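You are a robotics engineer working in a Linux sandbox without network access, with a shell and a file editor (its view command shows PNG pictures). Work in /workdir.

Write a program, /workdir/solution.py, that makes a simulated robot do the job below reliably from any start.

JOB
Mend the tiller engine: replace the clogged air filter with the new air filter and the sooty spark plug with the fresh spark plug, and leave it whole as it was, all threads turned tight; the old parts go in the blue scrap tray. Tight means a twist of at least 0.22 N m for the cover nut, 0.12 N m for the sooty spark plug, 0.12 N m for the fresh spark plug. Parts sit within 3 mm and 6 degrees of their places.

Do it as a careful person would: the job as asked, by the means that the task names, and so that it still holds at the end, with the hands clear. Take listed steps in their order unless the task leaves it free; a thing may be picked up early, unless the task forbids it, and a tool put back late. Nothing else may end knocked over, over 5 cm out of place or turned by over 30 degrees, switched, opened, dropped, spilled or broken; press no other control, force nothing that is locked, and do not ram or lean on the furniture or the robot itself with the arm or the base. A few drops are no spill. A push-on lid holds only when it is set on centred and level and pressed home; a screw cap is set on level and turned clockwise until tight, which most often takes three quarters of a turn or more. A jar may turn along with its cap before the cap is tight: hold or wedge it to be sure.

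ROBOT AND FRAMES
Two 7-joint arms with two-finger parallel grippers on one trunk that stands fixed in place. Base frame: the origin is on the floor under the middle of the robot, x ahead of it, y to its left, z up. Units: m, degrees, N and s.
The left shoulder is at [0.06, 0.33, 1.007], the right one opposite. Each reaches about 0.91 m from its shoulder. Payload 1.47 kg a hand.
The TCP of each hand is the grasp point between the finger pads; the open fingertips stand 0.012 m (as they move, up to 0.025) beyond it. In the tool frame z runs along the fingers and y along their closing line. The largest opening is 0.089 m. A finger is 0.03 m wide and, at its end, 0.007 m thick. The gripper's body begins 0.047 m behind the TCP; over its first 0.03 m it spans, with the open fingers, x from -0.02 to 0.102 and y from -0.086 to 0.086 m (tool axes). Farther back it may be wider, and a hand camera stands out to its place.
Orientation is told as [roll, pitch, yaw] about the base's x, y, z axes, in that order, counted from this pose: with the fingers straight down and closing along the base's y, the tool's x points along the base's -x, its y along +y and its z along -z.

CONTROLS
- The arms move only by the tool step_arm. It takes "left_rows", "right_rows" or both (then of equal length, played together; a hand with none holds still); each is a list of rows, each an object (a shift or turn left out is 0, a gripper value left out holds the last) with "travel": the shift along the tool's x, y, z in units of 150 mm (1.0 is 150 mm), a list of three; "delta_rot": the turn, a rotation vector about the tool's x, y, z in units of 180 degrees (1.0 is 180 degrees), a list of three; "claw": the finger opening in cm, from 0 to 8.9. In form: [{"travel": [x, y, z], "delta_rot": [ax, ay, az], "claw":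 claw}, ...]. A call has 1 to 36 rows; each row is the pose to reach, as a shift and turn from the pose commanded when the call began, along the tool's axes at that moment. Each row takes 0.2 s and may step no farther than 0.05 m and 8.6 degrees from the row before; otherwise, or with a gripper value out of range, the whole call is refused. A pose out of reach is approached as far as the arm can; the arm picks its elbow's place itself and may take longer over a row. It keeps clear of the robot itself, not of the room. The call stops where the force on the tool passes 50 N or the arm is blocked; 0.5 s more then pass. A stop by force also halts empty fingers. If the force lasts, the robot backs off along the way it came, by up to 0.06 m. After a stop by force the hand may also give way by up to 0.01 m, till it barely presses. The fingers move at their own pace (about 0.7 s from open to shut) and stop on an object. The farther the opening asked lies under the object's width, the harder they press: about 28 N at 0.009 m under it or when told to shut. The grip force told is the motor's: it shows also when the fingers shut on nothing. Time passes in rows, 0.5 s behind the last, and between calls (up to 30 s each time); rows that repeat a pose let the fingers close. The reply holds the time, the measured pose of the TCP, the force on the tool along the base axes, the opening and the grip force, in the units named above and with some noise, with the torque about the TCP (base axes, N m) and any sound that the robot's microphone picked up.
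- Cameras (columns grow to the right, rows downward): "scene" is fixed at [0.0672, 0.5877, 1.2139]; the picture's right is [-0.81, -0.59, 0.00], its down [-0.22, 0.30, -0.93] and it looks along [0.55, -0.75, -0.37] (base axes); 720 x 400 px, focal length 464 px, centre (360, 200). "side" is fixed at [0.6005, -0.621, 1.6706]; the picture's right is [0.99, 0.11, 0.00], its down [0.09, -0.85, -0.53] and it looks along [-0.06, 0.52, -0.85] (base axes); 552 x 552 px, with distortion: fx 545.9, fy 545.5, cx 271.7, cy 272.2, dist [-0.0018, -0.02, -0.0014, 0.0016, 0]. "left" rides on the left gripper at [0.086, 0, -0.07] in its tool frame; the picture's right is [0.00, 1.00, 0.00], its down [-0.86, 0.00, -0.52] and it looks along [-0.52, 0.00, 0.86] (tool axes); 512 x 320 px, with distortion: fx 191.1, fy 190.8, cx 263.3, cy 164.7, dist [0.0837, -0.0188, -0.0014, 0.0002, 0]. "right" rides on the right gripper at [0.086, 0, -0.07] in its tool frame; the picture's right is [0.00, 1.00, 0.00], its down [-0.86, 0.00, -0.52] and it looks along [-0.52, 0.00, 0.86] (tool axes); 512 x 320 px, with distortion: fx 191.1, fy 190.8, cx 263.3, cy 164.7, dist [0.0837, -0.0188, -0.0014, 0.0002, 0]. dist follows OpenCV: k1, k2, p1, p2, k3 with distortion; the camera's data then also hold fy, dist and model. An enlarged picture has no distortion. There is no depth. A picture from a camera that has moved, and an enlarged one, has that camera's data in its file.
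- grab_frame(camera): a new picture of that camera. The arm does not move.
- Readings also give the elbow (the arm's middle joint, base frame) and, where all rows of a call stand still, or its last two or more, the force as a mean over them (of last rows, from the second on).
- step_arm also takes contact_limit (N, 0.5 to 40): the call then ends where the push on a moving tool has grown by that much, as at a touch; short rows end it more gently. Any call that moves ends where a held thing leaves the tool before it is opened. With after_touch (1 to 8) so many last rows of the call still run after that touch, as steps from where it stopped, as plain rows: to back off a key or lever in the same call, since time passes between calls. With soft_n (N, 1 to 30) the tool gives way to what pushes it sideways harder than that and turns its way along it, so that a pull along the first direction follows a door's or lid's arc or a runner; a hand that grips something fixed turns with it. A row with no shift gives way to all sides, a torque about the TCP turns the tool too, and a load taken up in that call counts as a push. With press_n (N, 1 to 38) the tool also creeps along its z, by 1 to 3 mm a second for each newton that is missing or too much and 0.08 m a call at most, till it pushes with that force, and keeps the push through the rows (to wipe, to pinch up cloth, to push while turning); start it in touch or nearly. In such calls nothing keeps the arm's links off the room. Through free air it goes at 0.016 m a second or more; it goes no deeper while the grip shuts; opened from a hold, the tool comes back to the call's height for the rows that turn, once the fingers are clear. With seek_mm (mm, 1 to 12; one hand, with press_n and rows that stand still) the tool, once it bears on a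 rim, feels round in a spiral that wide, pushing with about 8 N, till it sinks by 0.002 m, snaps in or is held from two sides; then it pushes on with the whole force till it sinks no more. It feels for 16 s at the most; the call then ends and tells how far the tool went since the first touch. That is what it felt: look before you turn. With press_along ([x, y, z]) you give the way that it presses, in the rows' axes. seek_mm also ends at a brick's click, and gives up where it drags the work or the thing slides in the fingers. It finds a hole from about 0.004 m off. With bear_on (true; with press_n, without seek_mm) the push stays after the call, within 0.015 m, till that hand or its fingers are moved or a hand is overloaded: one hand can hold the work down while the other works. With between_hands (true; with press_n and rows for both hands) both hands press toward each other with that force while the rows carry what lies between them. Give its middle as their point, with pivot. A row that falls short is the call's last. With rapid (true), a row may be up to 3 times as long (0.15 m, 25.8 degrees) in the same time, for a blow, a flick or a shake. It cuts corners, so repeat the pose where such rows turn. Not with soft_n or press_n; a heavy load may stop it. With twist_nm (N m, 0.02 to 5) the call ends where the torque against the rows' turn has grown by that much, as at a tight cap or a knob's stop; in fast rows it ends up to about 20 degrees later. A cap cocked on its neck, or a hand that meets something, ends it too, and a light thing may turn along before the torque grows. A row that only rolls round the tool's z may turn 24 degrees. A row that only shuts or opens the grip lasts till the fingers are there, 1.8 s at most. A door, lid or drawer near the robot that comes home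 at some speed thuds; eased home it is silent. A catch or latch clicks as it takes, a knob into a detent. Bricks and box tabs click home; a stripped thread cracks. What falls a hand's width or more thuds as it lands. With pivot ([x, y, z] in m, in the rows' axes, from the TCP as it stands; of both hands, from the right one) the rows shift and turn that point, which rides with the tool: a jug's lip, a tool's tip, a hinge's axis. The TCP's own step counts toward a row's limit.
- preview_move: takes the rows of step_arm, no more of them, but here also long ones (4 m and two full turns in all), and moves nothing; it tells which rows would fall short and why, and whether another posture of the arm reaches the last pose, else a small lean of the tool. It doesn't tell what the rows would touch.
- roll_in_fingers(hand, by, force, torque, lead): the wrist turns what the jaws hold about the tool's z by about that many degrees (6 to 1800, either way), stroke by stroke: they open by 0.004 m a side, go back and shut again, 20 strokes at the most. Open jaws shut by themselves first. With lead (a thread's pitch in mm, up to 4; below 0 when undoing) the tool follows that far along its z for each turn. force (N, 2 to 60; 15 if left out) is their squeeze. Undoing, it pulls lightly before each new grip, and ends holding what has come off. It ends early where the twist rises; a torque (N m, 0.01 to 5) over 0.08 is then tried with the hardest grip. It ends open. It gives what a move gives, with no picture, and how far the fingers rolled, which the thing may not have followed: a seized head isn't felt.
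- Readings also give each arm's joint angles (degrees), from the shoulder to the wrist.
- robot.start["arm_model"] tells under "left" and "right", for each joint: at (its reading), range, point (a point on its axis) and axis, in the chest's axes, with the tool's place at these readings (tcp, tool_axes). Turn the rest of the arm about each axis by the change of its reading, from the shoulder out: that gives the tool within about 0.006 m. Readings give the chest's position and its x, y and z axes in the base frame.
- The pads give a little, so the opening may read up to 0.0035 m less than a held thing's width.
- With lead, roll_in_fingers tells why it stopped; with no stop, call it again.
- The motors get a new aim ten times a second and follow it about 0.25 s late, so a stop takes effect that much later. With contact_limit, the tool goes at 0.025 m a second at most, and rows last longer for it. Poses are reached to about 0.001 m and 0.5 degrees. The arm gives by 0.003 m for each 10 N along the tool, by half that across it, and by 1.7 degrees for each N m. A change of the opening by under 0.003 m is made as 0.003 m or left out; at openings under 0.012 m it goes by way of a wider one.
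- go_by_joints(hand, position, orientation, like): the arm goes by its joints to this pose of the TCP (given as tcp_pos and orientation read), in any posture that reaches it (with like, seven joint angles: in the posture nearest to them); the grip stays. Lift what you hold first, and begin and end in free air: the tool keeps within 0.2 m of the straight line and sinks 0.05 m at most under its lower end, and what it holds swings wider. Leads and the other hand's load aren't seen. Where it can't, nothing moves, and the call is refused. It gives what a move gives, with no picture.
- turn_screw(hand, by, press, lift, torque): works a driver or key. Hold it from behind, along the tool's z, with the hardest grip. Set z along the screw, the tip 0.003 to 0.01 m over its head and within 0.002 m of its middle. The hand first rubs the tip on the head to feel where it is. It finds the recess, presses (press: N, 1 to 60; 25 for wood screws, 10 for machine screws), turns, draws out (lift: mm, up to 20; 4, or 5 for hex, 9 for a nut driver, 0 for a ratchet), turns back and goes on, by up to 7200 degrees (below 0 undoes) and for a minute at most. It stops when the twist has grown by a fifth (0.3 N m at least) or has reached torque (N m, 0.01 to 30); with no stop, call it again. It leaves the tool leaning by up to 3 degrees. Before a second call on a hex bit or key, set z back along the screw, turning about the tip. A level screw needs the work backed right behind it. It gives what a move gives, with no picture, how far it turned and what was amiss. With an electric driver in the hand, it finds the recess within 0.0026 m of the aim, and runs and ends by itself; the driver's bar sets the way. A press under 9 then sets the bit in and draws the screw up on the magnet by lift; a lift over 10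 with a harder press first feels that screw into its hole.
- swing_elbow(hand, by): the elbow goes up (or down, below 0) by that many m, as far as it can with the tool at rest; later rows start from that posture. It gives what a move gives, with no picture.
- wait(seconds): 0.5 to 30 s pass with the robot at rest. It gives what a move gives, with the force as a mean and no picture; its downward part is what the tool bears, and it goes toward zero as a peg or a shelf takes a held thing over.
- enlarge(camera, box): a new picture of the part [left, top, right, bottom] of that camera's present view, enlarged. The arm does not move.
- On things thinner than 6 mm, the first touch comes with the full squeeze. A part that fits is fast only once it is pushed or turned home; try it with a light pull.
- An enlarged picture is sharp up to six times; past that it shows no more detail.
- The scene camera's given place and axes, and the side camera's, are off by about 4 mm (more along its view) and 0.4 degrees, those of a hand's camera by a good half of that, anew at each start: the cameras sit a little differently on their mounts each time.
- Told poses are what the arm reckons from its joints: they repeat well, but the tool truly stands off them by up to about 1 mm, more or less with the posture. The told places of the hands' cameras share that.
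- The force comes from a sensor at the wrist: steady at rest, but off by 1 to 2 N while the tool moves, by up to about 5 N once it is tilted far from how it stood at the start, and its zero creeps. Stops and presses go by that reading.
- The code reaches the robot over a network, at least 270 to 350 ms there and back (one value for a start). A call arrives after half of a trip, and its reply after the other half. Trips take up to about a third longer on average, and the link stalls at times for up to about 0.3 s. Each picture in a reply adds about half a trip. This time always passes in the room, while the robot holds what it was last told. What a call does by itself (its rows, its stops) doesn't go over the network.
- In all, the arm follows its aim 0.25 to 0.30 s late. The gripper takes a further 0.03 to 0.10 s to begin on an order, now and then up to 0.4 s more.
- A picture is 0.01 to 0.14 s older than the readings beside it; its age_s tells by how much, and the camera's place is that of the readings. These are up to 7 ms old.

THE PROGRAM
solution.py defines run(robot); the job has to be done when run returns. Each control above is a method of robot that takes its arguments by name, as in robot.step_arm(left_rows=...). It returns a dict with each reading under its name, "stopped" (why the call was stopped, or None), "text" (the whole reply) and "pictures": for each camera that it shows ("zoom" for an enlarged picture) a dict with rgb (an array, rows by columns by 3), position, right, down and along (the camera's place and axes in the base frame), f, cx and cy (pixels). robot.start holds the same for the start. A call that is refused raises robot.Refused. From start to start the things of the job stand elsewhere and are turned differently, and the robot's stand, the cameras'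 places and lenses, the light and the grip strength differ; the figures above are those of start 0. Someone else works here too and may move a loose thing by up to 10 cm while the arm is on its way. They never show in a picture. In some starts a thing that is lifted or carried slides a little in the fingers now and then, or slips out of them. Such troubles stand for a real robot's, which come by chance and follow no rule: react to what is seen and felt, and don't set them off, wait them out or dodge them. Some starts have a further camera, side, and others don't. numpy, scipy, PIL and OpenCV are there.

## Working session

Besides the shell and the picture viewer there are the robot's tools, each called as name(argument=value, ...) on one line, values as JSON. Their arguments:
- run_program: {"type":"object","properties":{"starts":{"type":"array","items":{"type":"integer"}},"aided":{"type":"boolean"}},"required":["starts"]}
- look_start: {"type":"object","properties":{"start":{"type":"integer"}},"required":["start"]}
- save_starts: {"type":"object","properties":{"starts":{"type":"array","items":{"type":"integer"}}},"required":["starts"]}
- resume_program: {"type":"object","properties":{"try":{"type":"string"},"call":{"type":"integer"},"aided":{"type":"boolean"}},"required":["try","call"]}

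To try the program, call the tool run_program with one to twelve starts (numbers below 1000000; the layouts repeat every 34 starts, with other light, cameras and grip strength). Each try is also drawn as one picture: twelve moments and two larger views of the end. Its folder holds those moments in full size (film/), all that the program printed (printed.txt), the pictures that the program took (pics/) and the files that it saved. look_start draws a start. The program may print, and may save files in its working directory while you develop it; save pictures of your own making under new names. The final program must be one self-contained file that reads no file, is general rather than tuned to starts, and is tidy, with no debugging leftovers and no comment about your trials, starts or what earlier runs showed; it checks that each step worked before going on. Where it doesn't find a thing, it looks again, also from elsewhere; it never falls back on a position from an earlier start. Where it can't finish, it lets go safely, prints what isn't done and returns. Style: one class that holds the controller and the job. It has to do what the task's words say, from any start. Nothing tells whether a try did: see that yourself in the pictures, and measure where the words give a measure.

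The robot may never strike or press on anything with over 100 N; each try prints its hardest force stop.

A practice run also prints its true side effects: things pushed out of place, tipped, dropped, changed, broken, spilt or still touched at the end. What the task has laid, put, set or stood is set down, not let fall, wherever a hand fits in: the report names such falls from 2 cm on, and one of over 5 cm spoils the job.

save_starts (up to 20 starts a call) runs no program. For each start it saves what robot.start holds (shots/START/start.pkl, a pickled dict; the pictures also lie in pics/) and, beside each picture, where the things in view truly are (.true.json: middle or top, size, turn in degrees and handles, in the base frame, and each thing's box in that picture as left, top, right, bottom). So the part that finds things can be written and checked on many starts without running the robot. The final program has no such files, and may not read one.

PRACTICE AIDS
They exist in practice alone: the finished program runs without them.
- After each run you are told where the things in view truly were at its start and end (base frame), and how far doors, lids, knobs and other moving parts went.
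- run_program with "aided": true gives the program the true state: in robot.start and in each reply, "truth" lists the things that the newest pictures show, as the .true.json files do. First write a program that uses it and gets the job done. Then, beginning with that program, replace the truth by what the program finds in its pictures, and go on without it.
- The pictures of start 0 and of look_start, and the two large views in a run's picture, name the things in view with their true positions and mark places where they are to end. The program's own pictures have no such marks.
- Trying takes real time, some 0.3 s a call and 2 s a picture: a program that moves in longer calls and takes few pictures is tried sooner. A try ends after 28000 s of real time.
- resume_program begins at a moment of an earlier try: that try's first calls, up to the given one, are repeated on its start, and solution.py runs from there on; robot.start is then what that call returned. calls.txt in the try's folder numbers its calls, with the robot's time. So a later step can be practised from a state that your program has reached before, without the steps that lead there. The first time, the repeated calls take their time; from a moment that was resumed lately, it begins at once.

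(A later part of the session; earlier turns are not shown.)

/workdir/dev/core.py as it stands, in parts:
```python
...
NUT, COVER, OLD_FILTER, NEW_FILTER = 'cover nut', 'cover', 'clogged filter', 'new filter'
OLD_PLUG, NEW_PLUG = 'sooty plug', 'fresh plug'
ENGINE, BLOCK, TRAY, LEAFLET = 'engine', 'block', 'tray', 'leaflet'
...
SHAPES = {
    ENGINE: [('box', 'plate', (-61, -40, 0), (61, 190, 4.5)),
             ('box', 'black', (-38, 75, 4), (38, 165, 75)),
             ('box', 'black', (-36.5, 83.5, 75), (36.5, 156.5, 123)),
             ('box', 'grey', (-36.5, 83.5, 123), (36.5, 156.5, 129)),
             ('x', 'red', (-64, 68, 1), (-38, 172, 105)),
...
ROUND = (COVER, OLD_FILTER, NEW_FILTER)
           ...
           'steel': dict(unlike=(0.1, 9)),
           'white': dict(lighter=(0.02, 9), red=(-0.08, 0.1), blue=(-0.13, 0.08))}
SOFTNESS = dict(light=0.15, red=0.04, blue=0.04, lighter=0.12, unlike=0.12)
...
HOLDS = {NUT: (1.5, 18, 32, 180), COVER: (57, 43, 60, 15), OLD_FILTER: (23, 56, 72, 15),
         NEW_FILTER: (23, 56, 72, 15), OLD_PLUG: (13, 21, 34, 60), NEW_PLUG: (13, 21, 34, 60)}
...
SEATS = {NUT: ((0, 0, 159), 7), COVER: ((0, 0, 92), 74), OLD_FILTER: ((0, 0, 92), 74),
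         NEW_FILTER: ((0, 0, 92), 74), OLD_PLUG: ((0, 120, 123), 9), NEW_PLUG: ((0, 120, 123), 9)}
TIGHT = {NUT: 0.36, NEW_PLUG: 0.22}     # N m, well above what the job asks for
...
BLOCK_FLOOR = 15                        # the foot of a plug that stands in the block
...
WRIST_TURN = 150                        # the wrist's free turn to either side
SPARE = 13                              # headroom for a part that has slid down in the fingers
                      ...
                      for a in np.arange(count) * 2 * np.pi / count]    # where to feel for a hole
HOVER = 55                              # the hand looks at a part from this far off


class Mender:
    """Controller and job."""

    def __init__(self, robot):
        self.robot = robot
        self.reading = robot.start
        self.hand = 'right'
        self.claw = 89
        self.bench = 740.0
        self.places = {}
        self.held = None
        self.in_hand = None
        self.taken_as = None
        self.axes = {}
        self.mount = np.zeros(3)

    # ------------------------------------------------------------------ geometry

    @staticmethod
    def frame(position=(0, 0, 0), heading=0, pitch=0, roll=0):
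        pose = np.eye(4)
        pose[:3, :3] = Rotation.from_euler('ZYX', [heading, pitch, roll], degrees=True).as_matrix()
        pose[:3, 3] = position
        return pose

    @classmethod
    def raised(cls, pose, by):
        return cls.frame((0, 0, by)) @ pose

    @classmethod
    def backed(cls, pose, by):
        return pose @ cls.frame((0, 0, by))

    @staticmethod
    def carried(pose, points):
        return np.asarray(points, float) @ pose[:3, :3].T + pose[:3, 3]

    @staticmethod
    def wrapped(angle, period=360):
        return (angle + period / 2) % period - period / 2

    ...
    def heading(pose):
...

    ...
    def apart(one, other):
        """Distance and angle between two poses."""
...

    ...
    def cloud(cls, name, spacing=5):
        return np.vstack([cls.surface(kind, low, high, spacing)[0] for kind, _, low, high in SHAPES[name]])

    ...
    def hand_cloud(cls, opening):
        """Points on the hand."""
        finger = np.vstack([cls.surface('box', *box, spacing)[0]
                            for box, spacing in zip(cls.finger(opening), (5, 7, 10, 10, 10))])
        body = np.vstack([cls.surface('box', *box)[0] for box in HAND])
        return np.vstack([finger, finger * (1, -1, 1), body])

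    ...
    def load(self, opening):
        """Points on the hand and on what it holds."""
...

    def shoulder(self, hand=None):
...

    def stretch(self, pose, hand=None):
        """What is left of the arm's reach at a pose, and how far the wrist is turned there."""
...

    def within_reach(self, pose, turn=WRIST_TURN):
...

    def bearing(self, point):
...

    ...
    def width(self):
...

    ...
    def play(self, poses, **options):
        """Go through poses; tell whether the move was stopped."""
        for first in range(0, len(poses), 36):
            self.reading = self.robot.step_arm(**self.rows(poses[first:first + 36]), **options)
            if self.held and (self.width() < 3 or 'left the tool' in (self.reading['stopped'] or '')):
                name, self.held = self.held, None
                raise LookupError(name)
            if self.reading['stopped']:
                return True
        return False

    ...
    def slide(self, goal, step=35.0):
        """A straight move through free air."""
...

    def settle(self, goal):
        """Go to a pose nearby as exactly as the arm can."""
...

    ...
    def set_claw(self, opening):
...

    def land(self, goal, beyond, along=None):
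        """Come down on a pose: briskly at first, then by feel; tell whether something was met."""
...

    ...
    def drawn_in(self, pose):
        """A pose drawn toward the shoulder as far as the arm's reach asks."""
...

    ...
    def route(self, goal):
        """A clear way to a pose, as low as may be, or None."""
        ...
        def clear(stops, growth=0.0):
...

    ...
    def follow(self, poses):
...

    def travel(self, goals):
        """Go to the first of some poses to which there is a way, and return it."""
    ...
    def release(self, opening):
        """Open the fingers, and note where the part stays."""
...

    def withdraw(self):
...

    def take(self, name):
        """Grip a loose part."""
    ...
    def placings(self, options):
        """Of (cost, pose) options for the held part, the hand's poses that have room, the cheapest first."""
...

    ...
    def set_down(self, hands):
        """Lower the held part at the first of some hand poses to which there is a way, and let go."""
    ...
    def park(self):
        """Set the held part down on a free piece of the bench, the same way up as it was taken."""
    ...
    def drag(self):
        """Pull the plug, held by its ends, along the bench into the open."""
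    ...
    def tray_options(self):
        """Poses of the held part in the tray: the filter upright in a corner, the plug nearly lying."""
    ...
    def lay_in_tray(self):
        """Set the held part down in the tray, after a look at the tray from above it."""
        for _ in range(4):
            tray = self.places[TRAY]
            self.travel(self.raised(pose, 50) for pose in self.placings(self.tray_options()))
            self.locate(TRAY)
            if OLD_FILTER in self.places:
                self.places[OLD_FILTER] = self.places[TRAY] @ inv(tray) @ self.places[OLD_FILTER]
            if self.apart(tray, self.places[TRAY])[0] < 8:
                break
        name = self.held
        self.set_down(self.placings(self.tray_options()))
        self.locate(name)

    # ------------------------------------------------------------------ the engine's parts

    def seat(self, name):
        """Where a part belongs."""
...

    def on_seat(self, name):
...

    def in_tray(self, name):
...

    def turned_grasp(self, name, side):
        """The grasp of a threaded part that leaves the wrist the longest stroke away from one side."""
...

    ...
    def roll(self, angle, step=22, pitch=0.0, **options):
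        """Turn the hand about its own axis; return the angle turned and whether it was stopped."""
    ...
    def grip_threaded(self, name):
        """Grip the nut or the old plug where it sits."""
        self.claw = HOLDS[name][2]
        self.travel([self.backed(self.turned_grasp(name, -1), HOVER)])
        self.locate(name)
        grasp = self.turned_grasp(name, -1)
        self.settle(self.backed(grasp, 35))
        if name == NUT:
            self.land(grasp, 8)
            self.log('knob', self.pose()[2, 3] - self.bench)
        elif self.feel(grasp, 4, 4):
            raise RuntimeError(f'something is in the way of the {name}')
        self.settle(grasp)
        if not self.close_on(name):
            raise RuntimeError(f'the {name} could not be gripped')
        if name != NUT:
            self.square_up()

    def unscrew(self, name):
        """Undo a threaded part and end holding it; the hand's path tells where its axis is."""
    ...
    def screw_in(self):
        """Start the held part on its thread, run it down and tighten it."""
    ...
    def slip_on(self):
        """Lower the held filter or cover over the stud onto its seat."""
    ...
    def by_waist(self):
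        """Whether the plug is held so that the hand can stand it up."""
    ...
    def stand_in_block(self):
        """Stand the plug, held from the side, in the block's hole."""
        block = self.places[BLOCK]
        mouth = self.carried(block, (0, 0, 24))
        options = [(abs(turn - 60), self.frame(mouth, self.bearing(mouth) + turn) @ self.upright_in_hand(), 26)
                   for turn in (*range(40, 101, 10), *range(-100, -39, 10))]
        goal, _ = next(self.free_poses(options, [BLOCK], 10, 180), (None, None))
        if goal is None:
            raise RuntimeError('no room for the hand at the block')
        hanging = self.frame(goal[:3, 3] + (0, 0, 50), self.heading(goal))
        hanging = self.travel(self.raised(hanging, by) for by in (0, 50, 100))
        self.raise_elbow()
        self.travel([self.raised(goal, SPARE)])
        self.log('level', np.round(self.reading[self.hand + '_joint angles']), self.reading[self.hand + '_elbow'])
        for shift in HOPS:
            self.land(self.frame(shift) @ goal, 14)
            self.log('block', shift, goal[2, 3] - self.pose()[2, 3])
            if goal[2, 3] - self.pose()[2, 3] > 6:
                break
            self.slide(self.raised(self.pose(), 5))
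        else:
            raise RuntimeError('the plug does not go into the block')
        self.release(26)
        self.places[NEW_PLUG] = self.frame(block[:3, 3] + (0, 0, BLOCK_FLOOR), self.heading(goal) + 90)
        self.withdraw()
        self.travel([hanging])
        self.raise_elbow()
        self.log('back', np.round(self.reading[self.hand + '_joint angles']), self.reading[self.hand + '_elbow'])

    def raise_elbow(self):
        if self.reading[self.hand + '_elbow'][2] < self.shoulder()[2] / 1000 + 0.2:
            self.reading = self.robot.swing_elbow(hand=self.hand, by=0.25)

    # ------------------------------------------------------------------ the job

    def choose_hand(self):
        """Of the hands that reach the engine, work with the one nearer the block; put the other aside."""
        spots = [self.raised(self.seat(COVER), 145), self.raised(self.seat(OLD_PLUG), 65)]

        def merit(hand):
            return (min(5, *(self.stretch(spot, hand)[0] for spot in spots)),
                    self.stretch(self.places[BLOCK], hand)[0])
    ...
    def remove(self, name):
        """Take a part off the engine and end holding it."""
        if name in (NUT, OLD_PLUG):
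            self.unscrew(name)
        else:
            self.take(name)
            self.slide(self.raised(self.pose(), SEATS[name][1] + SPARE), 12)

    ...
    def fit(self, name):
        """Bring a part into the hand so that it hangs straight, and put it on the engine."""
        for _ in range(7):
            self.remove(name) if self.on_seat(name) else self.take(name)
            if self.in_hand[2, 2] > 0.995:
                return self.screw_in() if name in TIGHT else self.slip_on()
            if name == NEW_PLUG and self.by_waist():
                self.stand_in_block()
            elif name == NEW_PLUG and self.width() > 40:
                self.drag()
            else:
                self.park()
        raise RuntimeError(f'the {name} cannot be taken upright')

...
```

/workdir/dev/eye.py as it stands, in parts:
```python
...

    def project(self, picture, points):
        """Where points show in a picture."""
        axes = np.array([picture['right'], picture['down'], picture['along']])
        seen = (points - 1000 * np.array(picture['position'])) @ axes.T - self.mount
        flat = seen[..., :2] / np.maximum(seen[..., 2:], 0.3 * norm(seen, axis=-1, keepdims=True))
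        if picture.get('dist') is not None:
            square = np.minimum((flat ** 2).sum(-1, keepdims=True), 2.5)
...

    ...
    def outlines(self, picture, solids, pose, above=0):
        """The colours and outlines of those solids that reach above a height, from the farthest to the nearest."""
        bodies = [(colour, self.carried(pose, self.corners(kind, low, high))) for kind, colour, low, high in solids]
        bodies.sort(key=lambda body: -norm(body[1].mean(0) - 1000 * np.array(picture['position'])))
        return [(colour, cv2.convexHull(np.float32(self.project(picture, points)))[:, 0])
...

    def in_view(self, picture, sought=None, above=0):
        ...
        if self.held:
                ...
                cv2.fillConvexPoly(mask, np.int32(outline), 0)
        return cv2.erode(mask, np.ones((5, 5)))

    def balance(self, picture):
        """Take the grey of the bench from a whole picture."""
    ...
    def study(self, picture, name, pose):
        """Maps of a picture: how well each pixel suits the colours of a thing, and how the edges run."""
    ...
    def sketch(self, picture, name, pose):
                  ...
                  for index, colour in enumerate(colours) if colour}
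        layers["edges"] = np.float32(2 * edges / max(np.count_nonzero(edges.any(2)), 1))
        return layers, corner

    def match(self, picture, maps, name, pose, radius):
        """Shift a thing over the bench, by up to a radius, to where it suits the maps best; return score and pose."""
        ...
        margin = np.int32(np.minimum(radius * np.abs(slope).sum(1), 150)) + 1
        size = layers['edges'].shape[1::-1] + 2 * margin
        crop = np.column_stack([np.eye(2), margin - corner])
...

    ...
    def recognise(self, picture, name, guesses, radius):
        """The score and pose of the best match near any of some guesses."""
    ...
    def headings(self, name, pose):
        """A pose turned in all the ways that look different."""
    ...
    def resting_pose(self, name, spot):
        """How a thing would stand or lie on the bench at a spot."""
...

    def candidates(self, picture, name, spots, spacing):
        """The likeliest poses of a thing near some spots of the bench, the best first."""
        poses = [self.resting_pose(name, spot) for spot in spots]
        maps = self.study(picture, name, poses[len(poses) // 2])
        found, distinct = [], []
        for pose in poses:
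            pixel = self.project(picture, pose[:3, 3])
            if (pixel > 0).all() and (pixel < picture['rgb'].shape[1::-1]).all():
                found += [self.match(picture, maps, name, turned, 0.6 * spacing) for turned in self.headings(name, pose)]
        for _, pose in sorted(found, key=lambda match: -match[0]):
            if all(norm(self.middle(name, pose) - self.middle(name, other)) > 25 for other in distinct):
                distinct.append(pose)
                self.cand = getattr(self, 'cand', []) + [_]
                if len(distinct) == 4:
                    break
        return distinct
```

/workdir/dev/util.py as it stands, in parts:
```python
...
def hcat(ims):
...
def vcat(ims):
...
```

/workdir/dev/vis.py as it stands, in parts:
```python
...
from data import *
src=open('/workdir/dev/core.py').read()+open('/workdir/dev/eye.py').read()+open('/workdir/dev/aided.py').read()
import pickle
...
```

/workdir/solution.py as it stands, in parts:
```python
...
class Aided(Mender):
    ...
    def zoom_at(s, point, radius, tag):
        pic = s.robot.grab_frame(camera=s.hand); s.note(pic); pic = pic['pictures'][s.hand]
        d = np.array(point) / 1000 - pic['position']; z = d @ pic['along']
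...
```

```bash
cd /workdir/dev; python - <<'EOF'
s=open('core.py').read()
s=s.replace("'white': dict(lighter=(0.02, 9)","'white': dict(lighter=(0.1, 9)")
s=s.replace("raise LookupError(name)","raise InterruptedError(f'the {name} has slipped from the fingers')")
# surface without normals
old=s[s.index("    @staticmethod\n    def surface"):s.index("    @classmethod\n    def cloud")]
new='''    @staticmethod
    def surface(kind, low, high, spacing):
        """Points on the surface of a solid."""
        half = np.subtract(high, low) / 2
        ticks = [np.linspace(-h, h, int(2 * h / spacing) + 2) for h in half]
        faces = [[[side * half[i]] if i == axis else ticks[i] for i in range(3)]
                 for axis, side in itertools.product(range(3), (-1, 1))]
        points = np.vstack([np.stack(np.meshgrid(*face), -1).reshape(-1, 3) for face in faces])
        if kind != 'box':
            across = [1, 2] if kind == 'x' else [0, 1]
            flat = points[:, across]
            points[:, across] *= (np.abs(flat).max(1) / np.maximum(norm(flat, axis=1), 1e-9))[:, None]
        return points + np.add(low, high) / 2

'''
s=s.replace(old,new)
s=s.replace("cls.surface(kind, low, high, spacing)[0]","cls.surface(kind, low, high, spacing)").replace("cls.surface('box', *box, spacing)[0]","cls.surface('box', *box, spacing)").replace("cls.surface('box', *box)[0]","cls.surface('box', *box)")
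i=s.index("    # ------------------------------------------------------------------ the job")
job=s[i:]; s=s[:i].rstrip()+'\n'
s=s.replace('''HOVER = 55                              # the hand looks at a part from this far off
''','''HOVER = 55                              # the hand looks at a part from this far off
CAMERA = (86, 0, 95)                    # in the hand's frame
# Where the camera looks down from, in the engine's frame.
VIEWS = [(-20, 160, 420), (-70, -90, 420), (-70, -260, 400), (90, -110, 400), (-140, 30, 380), (110, 90, 420)]
# The score from which a match counts as the thing.
SURE = {ENGINE: 0.7, LEAFLET: 0.65, TRAY: 0.8, BLOCK: 1.0, NUT: 0.95, COVER: 0.95, OLD_FILTER: 0.9,
        NEW_FILTER: 0.9, OLD_PLUG: 0.9, NEW_PLUG: 0.6}
PATIENCE = 2400                         # s, after which nothing is tried again
''')
s=s.replace("        self.mount = np.zeros(3)\n","        self.mount = np.zeros(3)\n        self.grey = None\n")
s=s.replace('''            self.locate(TRAY)
            if OLD_FILTER in self.places:
                self.places[OLD_FILTER] = self.places[TRAY] @ inv(tray) @ self.places[OLD_FILTER]
            if self.apart(tray, self.places[TRAY])[0] < 8:
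                break
        name = self.held
        self.set_down(self.placings(self.tray_options()))
        self.locate(name)
''','''            self.locate(TRAY)
            if self.apart(tray, self.places[TRAY])[0] < 12:
                self.places[TRAY] = tray
                break
            if OLD_FILTER in self.places:
                self.places[OLD_FILTER] = self.places[TRAY] @ inv(tray) @ self.places[OLD_FILTER]
        name = self.held
        self.set_down(self.placings(self.tray_options()))
        self.places[name] = self.raised(self.resting_pose(name, self.middle(name, self.places[name])), 3)
''')
s=s.replace('''        self.claw = HOLDS[name][2]
        self.travel([self.backed(self.turned_grasp(name, -1), HOVER)])
        self.locate(name)
        grasp = self.turned_grasp(name, -1)
        self.settle(self.backed(grasp, 35))
''','''        self.claw = HOLDS[name][2]
        self.inspect(name, self.stretch(self.turned_grasp(name, -1))[1] + np.array([0, 60, 120]))
        grasp = self.turned_grasp(name, -1)
        self.travel([self.backed(grasp, 35)])
        self.settle(self.backed(grasp, 35))
''')
open('core.py','w').write(s)
s=open('eye.py').read()
s=s.replace("np.ones((5, 5))","np.ones((3, 3))").replace('layers["edges"]',"layers['edges']")
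old=s[s.index("    def candidates("):]
new='''    def candidates(self, picture, name, spots, spacing):
        """The scores and poses of the likeliest matches of a thing near some spots of the bench."""
        pixels = self.project(picture, spots)
        shown = ((pixels > 0) & (pixels < picture['rgb'].shape[1::-1])).all(1)
        poses = [self.resting_pose(name, spot) for spot in spots[shown]]
        maps = poses and self.study(picture, name, poses[len(poses) // 2])
        found = [self.match(picture, maps, name, turned, 0.6 * spacing)
                 for pose in poses for turned in self.headings(name, pose)]
        distinct = []
        for score, pose in sorted(found, key=lambda match: -match[0]):
            if len(distinct) < 4 and all(norm(self.middle(name, pose) - self.middle(name, other)) > 25
                                         for _, other in distinct):
                distinct.append((score, pose))
        return distinct
'''
s=s.replace(old,new)
open('eye.py','w').write(s)
EOF
cat > job.py <<'EOF'

    # ------------------------------------------------------------------ finding

    def look(self):
        """A new picture from the hand's camera."""
        if self.reading['time_s'] > PATIENCE:
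            raise RuntimeError('the job takes too long')
        picture = self.robot.grab_frame(camera=self.hand)['pictures'][self.hand]
        self.balance(picture)
        return picture

    def examine(self, picture, name, guess):
        """The score and pose of a thing near a guess, from an enlargement of the present view."""
        middle, size = self.middle(name, guess), np.array(picture['rgb'].shape[1::-1])
        radius = np.ptp(self.cloud(name), axis=0).max() / 2 + 22
        depth = max((middle - self.camera(picture)) @ picture['along'], 50)
        half = size * np.clip(radius * picture['f'] / depth / size[1], 1 / 12, 0.49)
        centre = np.clip(self.project(picture, middle), half, size - half)
        box = np.int32([centre - half, centre + half]).ravel().tolist()
        enlarged = self.robot.enlarge(camera=self.hand, box=box)['pictures']['zoom']
        return self.recognise(enlarged, name, self.headings(name, guess), 18)

    def confirm(self, picture, name, guesses):
        """Note a thing's place if it is seen near any of some guesses."""
        found = []
        for guess in guesses:
            found.append(self.examine(picture, name, guess))
            if found[-1][0] > 1.5 * SURE[name]:
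                break
        score, pose = max(found, key=lambda match: match[0], default=(0, None))
        if score > SURE[name]:
            self.places[name] = pose
            if name in ROUND and self.on_seat(name):
                self.places[name] = self.seat(name)
        return score > SURE[name]

    def viewpoint(self, camera):
        """The hand's pose that has the camera look straight down from a point."""
        return self.drawn_in(self.frame(camera, self.bearing(camera), -30) @ inv(self.frame(CAMERA)))

    def search(self, name, guesses=()):
        """Look for a thing all over the bench, from one viewpoint after the other; tell whether it is found."""
        self.places.pop(name, None)
        spots = self.carried(self.places[ENGINE], np.mgrid[-150:331:80, -420:461:80, :1].reshape(3, -1).T)
        views = [self.viewpoint(camera) for camera in self.carried(self.places[ENGINE], VIEWS)]
        self.claw = self.claw if self.held else 89
        for view in sorted(views, key=lambda view: self.apart(view, self.pose())[0]):
            poses = self.route(view)
            if poses:
                self.follow(poses)
                picture = self.look()
                likely = [pose for score, pose in self.candidates(picture, name, spots, 80) if score > SURE[name] / 2]
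                if self.confirm(picture, name, [*guesses, *likely]):
                    return True
        return False

    def find(self, name, guesses=()):
        if not self.search(name, guesses):
            raise RuntimeError(f'the {name} is nowhere to be seen')

    def locate(self, name):
        """See where exactly a thing is; search for it if it is not where it was."""
        if not self.confirm(self.look(), name, [self.places[name]]):
            self.find(name, [self.places[name]])

    def inspect(self, name, turns):
        """See a thing that stays put from close above, with the wrist at the first of some turns that will do."""
        spot = self.places[name][:3, 3] + (0, 0, HOLDS.get(name, [24])[0] + HOVER)
        for turn in turns:
            pose = self.frame(spot, self.bearing(spot) + turn)
            poses = self.within_reach(pose, 160) and self.route(pose)
            if poses:
                self.follow(poses)
                picture = self.look()
                if self.confirm(picture, name, [self.places[name]]):
                    return picture
        raise RuntimeError(f'the {name} is not to be seen from close by')

    def recover(self, name):
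        """Find a part that has slipped from the fingers: on the bench, or where it was being put or taken."""
        last = self.pose() @ self.in_hand
        self.log('DROP', name, last[:3, 3])
        sockets = [self.seat(name), self.raised(self.places[BLOCK], BLOCK_FLOOR)]
        self.slide(self.raised(self.pose(), HOVER))
        self.find(name, [socket for socket in sockets if norm((socket - last)[:2, 3]) < 15])

    def sight_engine(self, picture):
        """The score and pose of the best match for the engine in a picture of the bench."""
        self.balance(picture)
        spots = np.mgrid[450:851:100, -500:501:100, self.bench:self.bench + 1].reshape(3, -1).T
        found = [self.recognise(picture, ENGINE, self.headings(ENGINE, pose), 20)
                 for _, pose in self.candidates(picture, ENGINE, spots, 100)[:1]]
        return found[0] if found else (0, None)

    def find_engine(self):
        """Find the engine in the first pictures, or else from farther out."""
        found = []
        for self.hand in ('left', 'right'):
            found.append(self.sight_engine(self.robot.start['pictures'][self.hand]))
        for self.hand, out in itertools.product(('right', 'left'), (0, 1, -1)):
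            if max(score for score, _ in found) < SURE[ENGINE]:
                home = self.pose()
                self.slide(self.viewpoint(self.shoulder() + (480, 150 * out, 200)))
                found.append(self.sight_engine(self.look()))
                self.slide(home)
        score, pose = max(found, key=lambda match: match[0])
        if score < SURE[ENGINE]:
            raise RuntimeError('the engine is nowhere to be seen')
        self.places[ENGINE] = pose

    def gauge_engine(self):
        """Look down on the engine for its place, and take the bench's height from its size in the picture."""
        self.travel(self.viewpoint(camera) for camera in self.carried(self.places[ENGINE], VIEWS))
        picture = self.look()
        _, pose = self.recognise(picture, ENGINE, self.headings(ENGINE, self.places[ENGINE]), 60)
        sight = self.middle(ENGINE, pose) - self.camera(picture)
        guesses = [self.frame(sight * rise / sight[2]) @ pose for rise in range(-80, 81, 20)]
        score, self.places[ENGINE] = self.recognise(picture, ENGINE, guesses, 12)
        if score < SURE[ENGINE]:
            raise RuntimeError('the engine is not where it seemed to be')
        self.bench = self.places[ENGINE][2, 3]
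        self.places.update({name: self.seat(name) for name in (COVER, NUT, OLD_PLUG)})

    def calibrate(self):
        """See the nut from opposite sides and touch the cover beside it: that tells how the camera truly sits."""
        self.claw, sightings = HOLDS[NUT][2], []
        for turn in (180 - WRIST_TURN, -WRIST_TURN):
            picture = self.inspect(NUT, turn + np.array([0, 10, 20]))
            sightings.append((picture, self.middle(NUT, self.places[NUT])))
        nut = np.mean([seen for _, seen in sightings], 0)
        self.places[NUT][:2, 3] = nut[:2]
        grasp = self.turned_grasp(NUT, -1)
        self.travel([self.backed(grasp, 40)])
        self.settle(self.backed(grasp, 40))
        if not self.land(grasp, 30):
            raise RuntimeError('the cover is not felt where it is seen')
        rise = self.pose()[2, 3] - self.places[NUT][2, 3]
        self.withdraw()
        nut[2] += rise
        for picture, seen in sightings:
            true, seen = (np.array([nut, seen]) - self.camera(picture)) @ self.view_axes(picture).T
            self.mount += (true - seen * true[2] / seen[2]) / 2
        shift = self.frame(nut - self.middle(NUT, self.seat(NUT)))
        self.log('calibrated', rise, self.mount, shift[:3, 3])
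        self.places[NUT][:2, 3] = self.seat(NUT)[:2, 3]
        self.places = {name: shift @ place for name, place in self.places.items()}
        self.bench += rise

    def choose_hand(self):
        """Work with the hand that reaches both ends of the engine best; put the other aside."""
        spots = [self.raised(self.seat(COVER), 145), self.raised(self.seat(OLD_PLUG), 65)]
        front = self.places[ENGINE] @ self.frame((-50, -140, 0))

        def merit(hand):
            return min(5, *(self.stretch(spot, hand)[0] for spot in spots)), self.stretch(front, hand)[0]

        for self.hand, aside in zip(sorted(('left', 'right'), key=merit), (True, False)):
            side = 1 if self.hand == 'left' else -1
            self.roll(-side * self.reading[self.hand + '_joint angles'][6])
            if aside:
                self.slide(self.frame(self.shoulder() + (240, 120 * side, 120), 27 * side))

    def survey(self):
        """Find everything on the bench."""
        self.find_engine()
        self.choose_hand()
        self.gauge_engine()
        self.search(LEAFLET)
        self.find(TRAY)
        self.calibrate()
        for name in (BLOCK, NEW_FILTER, NEW_PLUG):
            self.find(name)

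    # ------------------------------------------------------------------ the job

    def remove(self, name):
        """Take a part off the engine and end holding it."""
        if name in (NUT, OLD_PLUG, NEW_PLUG):
            self.unscrew(name)
        else:
            self.take(name)
            self.slide(self.raised(self.pose(), SEATS[name][1] + SPARE), 12)

    def put_aside(self, name):
        if self.on_seat(name):
            self.remove(name)
            self.park()
            self.locate(name)
        return not self.on_seat(name)

    def scrap(self, name):
        self.places.setdefault(name, self.seat(name))
        if not self.in_tray(name):
            self.remove(name) if self.on_seat(name) else self.take(name)
            self.lay_in_tray()
            self.locate(name)
        return self.in_tray(name)

    def fit(self, name):
        """Bring a part into the hand so that it hangs straight, and put it on the engine."""
        if name == NEW_PLUG and self.places[name][2, 2] < 0.9:
            self.claw = 60
            self.inspect(BLOCK, (0, 45, -45, 90, -90))
        for _ in range(7):
            self.remove(name) if self.on_seat(name) else self.take(name)
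            if self.in_hand[2, 2] > 0.995:
                break
            if name == NEW_PLUG and self.by_waist():
                self.stand_in_block()
            elif name == NEW_PLUG and self.width() > 40:
                self.drag()
            else:
                self.park()
        else:
            raise RuntimeError(f'the {name} cannot be taken upright')
        if name in TIGHT:
            self.screw_in()
        else:
            self.slip_on()
            self.locate(name)
        return self.on_seat(name)

    def do(self, step, name):
        """Do a step until it has worked; a part that slips from the fingers is found again."""
        for _ in range(5):
            try:
                if step(name):
                    return
            except InterruptedError:
                self.recover(name)
        raise RuntimeError(f'the {name} does not stay where it is put')

    def rest(self):
        """Take the hand clear of the work."""
        self.claw = 89
        self.travel(self.viewpoint(camera) for camera in self.carried(self.places[ENGINE], VIEWS[1:]))

    def give_up(self):
        """Leave what is held on its thread or on the bench, and take the hand clear."""
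        if self.held and self.held in TIGHT and self.apart(self.pose() @ self.in_hand, self.seat(self.held))[0] < 9:
            self.release(HOLDS[self.held][2])
        if self.held:
            self.park()
        if ENGINE in self.places:
            self.rest()

    def work(self):
        """Do the whole job, or tell what is left of it."""
        steps = [(self.put_aside, NUT), (self.put_aside, COVER), (self.scrap, OLD_FILTER), (self.fit, NEW_FILTER),
                 (self.fit, COVER), (self.fit, NUT), (self.scrap, OLD_PLUG), (self.fit, NEW_PLUG)]
        troubles = (RuntimeError, InterruptedError, self.robot.Refused)
        try:
            self.survey()
            while steps:
                self.do(*steps[0])
                steps.pop(0)
            self.rest()
            print('The engine is mended.')
        except troubles as trouble:
            self.log('FAILED', trouble)
            print(f'Stopped: {trouble}.')
            for step, name in steps:
                print(f"Not done: {step.__name__.replace('_', ' ')} the {name}.")
            try:
                self.give_up()
            except troubles as trouble:
                print(f'The hand is not clear: {trouble}.')
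EOF
python - <<'EOF'
s=open('/workdir/dev/eye.py').read()
s=s.replace('''    def project(self, picture, points):
        """Where points show in a picture."""
        axes = np.array([picture['right'], picture['down'], picture['along']])
        seen = (points - 1000 * np.array(picture['position'])) @ axes.T - self.mount
''','''    @staticmethod
    def camera(picture):
        return 1000 * np.array(picture['position'])

    @staticmethod
    def view_axes(picture):
        return np.array([picture['right'], picture['down'], picture['along']])

    def project(self, picture, points):
        """Where points show in a picture."""
        seen = (points - self.camera(picture)) @ self.view_axes(picture).T - self.mount
''').replace("- 1000 * np.array(picture['position'])))","- self.camera(picture)))")
open('/workdir/dev/eye.py','w').write(s)
EOF
grep -n "picture\['position'\]" eye.py job.py
cat > devrun.py <<'EOF'


import json, traceback, os, pickle
TRUE = {NUT: 'cover nut', COVER: 'air cleaner cover', OLD_FILTER: 'clogged air filter', NEW_FILTER: 'new air filter',
        OLD_PLUG: 'sooty spark plug', NEW_PLUG: 'fresh spark plug', TRAY: 'blue scrap tray'}
class Watchdog:
    def __init__(s, robot, calls=1300, seconds=2000):
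        s.robot, s.count, s.calls, s.start, s.Refused = robot, 0, calls, robot.start, robot.Refused
        s.until = robot.start['time_s'] + seconds; s.now = 0; s.truth = {}; s.zoom = None
        for t in robot.start.get('truth') or []: s.truth[t['name']] = t
    def __getattr__(s, name):
        def call(**kw):
            s.count += 1
            if s.count > s.calls or s.now > s.until: raise KeyboardInterrupt('watchdog')
            rep = getattr(s.robot, name)(**kw); s.now = rep.get('time_s') or s.now
            for t in rep.get('truth') or []: s.truth[t['name']] = t
            if name == 'enlarge': s.zoom = rep['pictures']['zoom']
            if name == 'preview_move' and 'every row is in reach' not in rep['text']:
                with open('log.txt', 'a') as f: print('   preview:', rep['text'][:200], file=f)
            return rep
        return call
class Dev(Mender):
    looks = []
    def log(s, *a):
        if a[0] == 'FAILED': a = a + (traceback.format_exc()[-700:], s.reading['stopped'])
        with open('log.txt', 'a') as f: print(f"{s.reading['time_s']:.0f} c{s.robot.count}", *[np.round(x, 2) if isinstance(x, (float, np.ndarray)) else x for x in a], file=f)
    def examine(s, picture, name, guess):
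        score, pose = super().examine(picture, name, guess)
        t = s.robot.truth.get(TRUE.get(name)); m = s.middle(name, pose)
        err = (np.array(t.get('centre') or t['top']) * 1000 - m)[:2] if t else None
        s.log('  see', name, score, 'at', m.round(), 'h', round(s.heading(pose)), 'shift', round(float(norm((m - s.middle(name, guess))[:2])), 1), *(['err', err.round(1), 'yaw', t['yaw']] if t else []))
        s.looks.append(dict(call=s.robot.count, name=name, guess=guess, pose=pose, score=score, truth=t, hand=s.pose(), width=s.width(), zoom={k: v for k, v in s.robot.zoom.items() if k != 'rgb'},
                            state={k: (dict(v) if isinstance(v, dict) else np.copy(v) if isinstance(v, np.ndarray) else v) for k, v in vars(s).items() if k not in ('robot', 'reading')}))
        pickle.dump(s.looks, open('looks.pkl', 'wb'))
        return score, pose
    def candidates(s, picture, name, spots, spacing):
        found = super().candidates(picture, name, spots, spacing)
        s.log(' cand', name, [round(f[0], 2) for f in found]); return found
    def do(s, step, name):
        s.nstep = getattr(s, 'nstep', -1) + 1
        pickle.dump({k: v for k, v in vars(s).items() if k not in ('robot', 'reading')}, open(f'state{s.nstep}.pkl', 'wb'))
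        s.log('step', s.nstep, name); super().do(step, name)
    def gauge_engine(s):
        super().gauge_engine(); s.log('engine', s.hand, s.places[ENGINE][:3, 3], s.heading(s.places[ENGINE]))
def run(robot):
    m = Dev(Watchdog(robot))
    try:
        MAIN(m); m.log('END')
    except BaseException as e:
        m.log('FAILED', 'crash'); print('CRASH', repr(e)[:150])
EOF
cat > build.py <<'EOF'
import sys,re
d='/workdir/dev/'
s=''.join(open(d+f).read() for f in ('core.py','eye.py','job.py'))
if sys.argv[1]=='final':
    s=''.join(l for l in s.splitlines(True) if not re.match(r'\s*(self\.log\(|self\.parts = )',l))
    s+='\n\ndef run(robot):\n    Mender(robot).work()\n'
else:
    s+=open(d+'devrun.py').read()+(open(d+sys.argv[2]).read() if len(sys.argv)>2 else 'def MAIN(m): m.work()\n')
open('/workdir/solution.py','w').write(s)
compile(s,'solution.py','exec'); print(len(s.splitlines()),'lines')
EOF
cat > m_survey.py <<'EOF'
def MAIN(m):
    m.survey()
    m.log('places', {k: v[:3, 3].round(1).tolist() for k, v in m.places.items()})
    m.claw = 60; m.inspect(BLOCK, (0, 45, -45, 90, -90))
    m.log('block', (inv(m.places[ENGINE]) @ m.places[BLOCK])[:3, 3])
    # all candidates of everything, for thresholds
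    m.travel([m.viewpoint(m.carried(m.places[ENGINE], VIEWS[1]))]); m.set_claw(89); pic = m.look()
    spots = m.carried(m.places[ENGINE], np.mgrid[-150:331:80, -420:461:80, :1].reshape(3, -1).T)
    for name, n in ((NEW_PLUG, 4), (COVER, 1), (NUT, 1), (OLD_PLUG, 1), (OLD_FILTER, 1)):
        keep = dict(m.places)
        if name in (COVER, NUT, OLD_PLUG): m.places['x'] = m.places[name]; SHAPES['x'] = SHAPES[name]
        for _, pose in m.candidates(pic, name, spots, 80)[:n]: m.examine(pic, name, pose)
        m.places = keep
    print('ok')
EOF
python build.py dev m_survey.py
```

```text
eye.py:6:        return 1000 * np.array(picture['position'])
1313 lines
```

run_program(starts=[6], aided=true)

```text
start 6: the program ran to its end; ended at 118 s after 73 calls; force stops 0; side effects: none; picture: runs/022_start6/film.png
truly, at the start (base frame, m): new air filter middle [0.738, -0.168, 0.764], turned 12.0 degrees; air cleaner cover middle [0.6, -0.132, 0.865], turned -90.0 degrees; fresh spark plug middle [0.549, -0.311, 0.749], turned 100.0 degrees; cover nut middle [0.6, -0.132, 0.909], turned -90.0 degrees; sooty spark plug middle [0.6, -0.012, 0.895], turned -90.0 degrees; blue scrap tray top [0.61, 0.22, 0.744], turned -90.0 degrees
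truly, at the end (base frame, m): new air filter middle [0.738, -0.168, 0.764], turned 12.0 degrees; air cleaner cover middle [0.6, -0.132, 0.865], turned -90.0 degrees; fresh spark plug middle [0.549, -0.311, 0.749], turned 100.0 degrees; cover nut middle [0.6, -0.132, 0.909], turned -90.0 degrees; sooty spark plug middle [0.6, -0.012, 0.895], turned -90.0 degrees; blue scrap tray top [0.61, 0.22, 0.744], turned -90.0 degrees
ok
```

```bash
cd /workdir; cat runs/022_start6/log.txt | cut -c1-220
```

```text
0 c0  cand engine [0.97, 0.35, 0.06, 0.04]
0 c0  cand engine [0.92, 0.43, 0.11, 0.04]
17 c6 engine right [ 603.04 -129.47  740.  ] 0.7
19 c9  cand leaflet [1.44, 1.05, 0.98, 0.96]
19 c10   see leaflet 1.4 at [922.  20. 872.] h -6 shift 20.5
28 c13  cand tray [2.47, 1.29, 1.25, 1.07]
28 c14   see tray 2.37 at [613. 220. 754.] h 0 shift 2.5 err [-2.9  0.1] yaw -90.0
35 c18   see cover nut 1.75 at [ 604. -127.  909.] h 87 shift 2.3 err [-3.6 -4.8] yaw -90.0
42 c22   see cover nut 1.75 at [ 598. -136.  909.] h 88 shift 10.6 err [2.5 3.9] yaw -90.0
57 c31 calibrated -0.4 [0.43 4.39 0.  ] [-2.48 -2.07 -0.4 ]
61 c34  cand block [1.69, 0.5, 0.18, 0.18]
61 c35   see block 1.96 at [ 550. -267.  752.] h 1 shift 0.5
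65 c38  cand new filter [2.24, 0.57, 0.18, 0.17]
65 c39   see new filter 2.55 at [ 736. -167.  764.] h 0 shift 2.8 err [ 1.8 -1.4] yaw 12.0
67 c42  cand fresh plug [0.41, 0.39, 0.38, 0.37]
67 c43   see fresh plug 0.19 at [687. 277. 749.] h 12 shift 29.6 err [-138.1 -587.8] yaw 100.0
67 c44   see fresh plug 0.22 at [539. 259. 749.] h 13 shift 20.7 err [  10.4 -570.4] yaw 100.0
67 c45   see fresh plug 0.22 at [686. 288. 749.] h 15 shift 20.0 err [-137.3 -598.6] yaw 100.0
67 c46   see fresh plug 0.14 at [ 949. -466.  749.] h -151 shift 1.7 err [-400.2  155.4] yaw 100.0
78 c49  cand fresh plug [0.41, 0.39, 0.36, 0.34]
78 c50   see fresh plug 0.2 at [540. 303. 749.] h 4 shift 34.0 err [   9.4 -613.7] yaw 100.0
78 c51   see fresh plug 0.11 at [ 665. -517.  749.] h -170 shift 6.3 err [-115.9  206.3] yaw 100.0
78 c52   see fresh plug 0.1 at [542. 257. 749.] h 0 shift 27.0 err [   7.3 -568. ] yaw 100.0
78 c53   see fresh plug 0.06 at [536. 212. 749.] h 1 shift 21.9 err [  13. -523.] yaw 100.0
88 c56  cand fresh plug [0.64, 0.49, 0.48, 0.43]
88 c57   see fresh plug 1.05 at [ 548. -309.  749.] h -80 shift 11.3 err [ 1.3 -1.8] yaw 100.0
88 c57 places {'engine': [600.6, -131.5, 739.6], 'cover': [600.6, -131.5, 831.6], 'cover nut': [600.6, -131.5, 898.6], 'sooty plug': [599.1, -11.6, 862.6], 'leaflet': [850.9, 24.6, 739.6], 'tray': [610.4, 217.8, 739.6], 
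97 c61   see block 1.93 at [ 550. -270.  752.] h 0 shift 2.4
97 c61 block [ -52.62 -137.54    0.  ]
103 c65  cand fresh plug [0.53, 0.52, 0.46, 0.45]
103 c66   see fresh plug 0.31 at [541. 219. 749.] h 0 shift 4.1 err [   8.  -529.6] yaw 100.0
103 c67   see fresh plug 0.33 at [541. 282. 749.] h 0 shift 12.0 err [   8.  -593.5] yaw 100.0
103 c68   see fresh plug 0.28 at [541. 186. 749.] h 0 shift 10.5 err [   8.2 -497.2] yaw 100.0
103 c69   see fresh plug 0.05 at [ 441. -604.  749.] h 179 shift 1.8 err [107.8 292.8] yaw 100.0
103 c69  cand cover [0.5, 0.21, 0.2, 0.16]
103 c70   see cover 0.55 at [ 366. -219.  773.] h 0 shift 24.6 err [234.2  87.3] yaw -90.0
103 c70  cand cover nut [0.1, 0.08, 0.08, 0.08]
103 c71   see cover nut 0.01 at [544. 321. 750.] h 163 shift 29.7 err [  56.4 -452.8] yaw -90.0
103 c71  cand sooty plug [0.68, 0.42, 0.37, 0.34]
103 c72   see sooty plug 0.78 at [ 377. -119.  749.] h -167 shift 17.5 err [222.5 107. ] yaw -90.0
103 c72  cand clogged filter [0.3, 0.25, 0.25, 0.24]
103 c73   see clogged filter 0.31 at [ 736. -167.  764.] h 0 shift 3.9
103 c73 END
```

```bash
cd /workdir/dev; cat > lk.py <<'EOF'
import sys,json,time,pickle,glob,os; sys.path.insert(0,'/workdir/dev')
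from util import *
exec(''.join(open('/workdir/dev/'+f).read() for f in ('core.py','eye.py','job.py')))
cv2.setNumThreads(1)
SHAPES['x']=[('box',None,(0,0,0),(1,1,1))]
class R: start=None
def looks(run):
    d=glob.glob(f'/workdir/runs/{run}')[0]; L=pickle.load(open(d+'/looks.pkl','rb')); zs={}
    for f in sorted(glob.glob(d+'/pics/*_zoom.json')):
        j=json.load(open(f)); zs.setdefault((tuple(np.round(j['position'],4)),round(j['f']),round(j['cx']),round(j['cy']),tuple(np.round(j['along'],3))),[]).append(f[:-5])
    for l in L:
        j=l['zoom']; fs=zs.get((tuple(np.round(j['position'],4)),round(j['f']),round(j['cx']),round(j['cy']),tuple(np.round(j['along'],3))))
        l['file']=fs and (fs.pop(0) if len(fs)>1 else fs[0]); l['run']=os.path.basename(d)
        if fs is not None:
            n=int(os.path.basename(l['file'])[:3]); l['full']=max(g for g in glob.glob(f'{d}/pics/*_{l["state"]["hand"]}.png') if int(os.path.basename(g)[:3])<n)[:-4]
    return L
def mk(l):
    m=Mender(R); m.__dict__.update(l['state']); m.pose=lambda:l['hand']; m.width=lambda:l['width']; m.log=lambda *a:0
    return m
def overlay(m,pic,name,pose,im=None,col=(0,255,0)):
    im=pic['rgb'][:,:,::-1].copy() if im is None else im
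    for c,o in m.outlines(pic,SHAPES[name],pose): cv2.polylines(im,[np.int32(o*16)],True,col,1,cv2.LINE_AA,4)
    return im
if __name__=='__main__':
    ims=[]
    for a in sys.argv[1:]:
        run,c=a.split(':')
        for c in c.split(','):
            l=[l for l in looks(run) if l['call']==int(c)][0]; m=mk(l); pic=load(l['file'])
            ims.append(cv2.resize(overlay(m,pic,l['name'],l['pose']),(340,212),interpolation=cv2.INTER_AREA))
    cv2.imwrite('/workdir/dev/m1.png',vcat([hcat(ims[i:i+3]) for i in range(0,len(ims),3)]))
EOF
cat > t1.py <<'EOF'
from lk import *
L=looks('022_start6'); l=[l for l in L if l['call']==43][0]; T=[l for l in L if l['call']==57][0]['pose']; m=mk(l); pic=load(l['full'])
maps=m.study(pic,NEW_PLUG,T); print(m.match(pic,maps,NEW_PLUG,T,8)[0],m.parts)
u=m.project(pic,m.middle(NEW_PLUG,T)); crop=lambda a:cv2.resize(cv2.getRectSubPix(a,(60,60),tuple(map(float,u.round()+.5))),(240,240),interpolation=cv2.INTER_NEAREST)
g=lambda a:cv2.cvtColor(np.uint8(np.clip(a*127+128,0,255)),cv2.COLOR_GRAY2BGR)
cv2.imwrite('m1.png',hcat([crop(pic['rgb'][:,:,::-1].copy()),crop(overlay(m,pic,NEW_PLUG,T)),crop(g(maps['white'])),crop(g(norm(maps['edges'],axis=2)))]))
EOF
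OMP_NUM_THREADS=1 python t1.py
```

```text
0.1817527413368225 {'white': -0.02, 'edges': 0.28}
```

View /workdir/dev/m1.png

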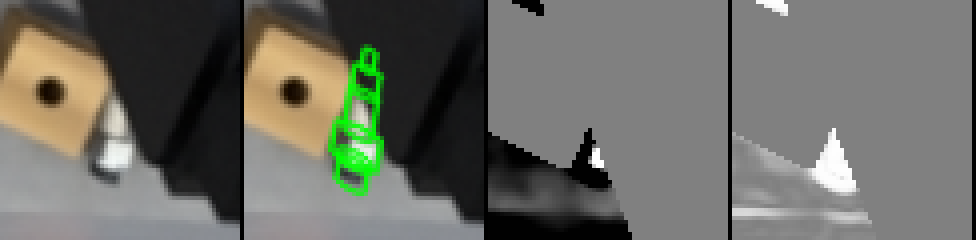

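```bash
cd /workdir/dev; python - <<'EOF'
s=open('core.py').read()
s=s.replace('''# Where the camera looks down from, in the engine's frame.
VIEWS = [(-20, 160, 420), (-70, -90, 420), (-70, -260, 400), (90, -110, 400), (-140, 30, 380), (110, 90, 420)]
''','''# Where the camera looks down from, in the engine's frame, and the hand's pitch there.
VIEWS = [((-20, 160, 420), -30), ((-50, -100, 420), -18), ((-70, -260, 400), -22), ((90, -110, 400), -22),
         ((-140, 30, 380), -18), ((110, 90, 420), -25)]
''')
open('core.py','w').write(s)
s=open('job.py').read()
s=s.replace('''    def viewpoint(self, camera):
        """The hand's pose that has the camera look straight down from a point."""
        return self.drawn_in(self.frame(camera, self.bearing(camera), -30) @ inv(self.frame(CAMERA)))
''','''    def viewpoint(self, camera, pitch):
        """The hand's pose that has the camera look down from a point."""
        return self.drawn_in(self.frame(camera, self.bearing(camera), pitch) @ inv(self.frame(CAMERA)))

    def viewpoints(self):
        return [self.viewpoint(self.carried(self.places[ENGINE], camera), pitch) for camera, pitch in VIEWS]
''')
s=s.replace('''        views = [self.viewpoint(camera) for camera in self.carried(self.places[ENGINE], VIEWS)]
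''','').replace("for view in sorted(views, key","for view in sorted(self.viewpoints(), key")
s=s.replace("self.viewpoint(self.shoulder() + (480, 150 * out, 200))","self.viewpoint(self.shoulder() + (480, 150 * out, 200), -30)")
s=s.replace("self.travel(self.viewpoint(camera) for camera in self.carried(self.places[ENGINE], VIEWS))","self.travel(self.viewpoints())")
s=s.replace("self.travel(self.viewpoint(camera) for camera in self.carried(self.places[ENGINE], VIEWS[1:]))","self.travel(self.viewpoints())")
open('job.py','w').write(s)
s=open('m_survey.py').read()
s=s.replace("m.travel([m.viewpoint(m.carried(m.places[ENGINE], VIEWS[1]))])","m.travel(m.viewpoints()[1:])")
s=s.replace("    m.log('places', {k: v[:3, 3].round(1).tolist() for k, v in m.places.items()})\n","    m.log('stud', m.places[ENGINE][:3, 3] - np.array(m.robot.truth['cover nut']['centre']) * (1000, 1000, 0), m.heading(m.places[ENGINE]))\n")
open('m_survey.py','w').write(s)
EOF
python build.py dev m_survey.py
```

```text
1316 lines
```

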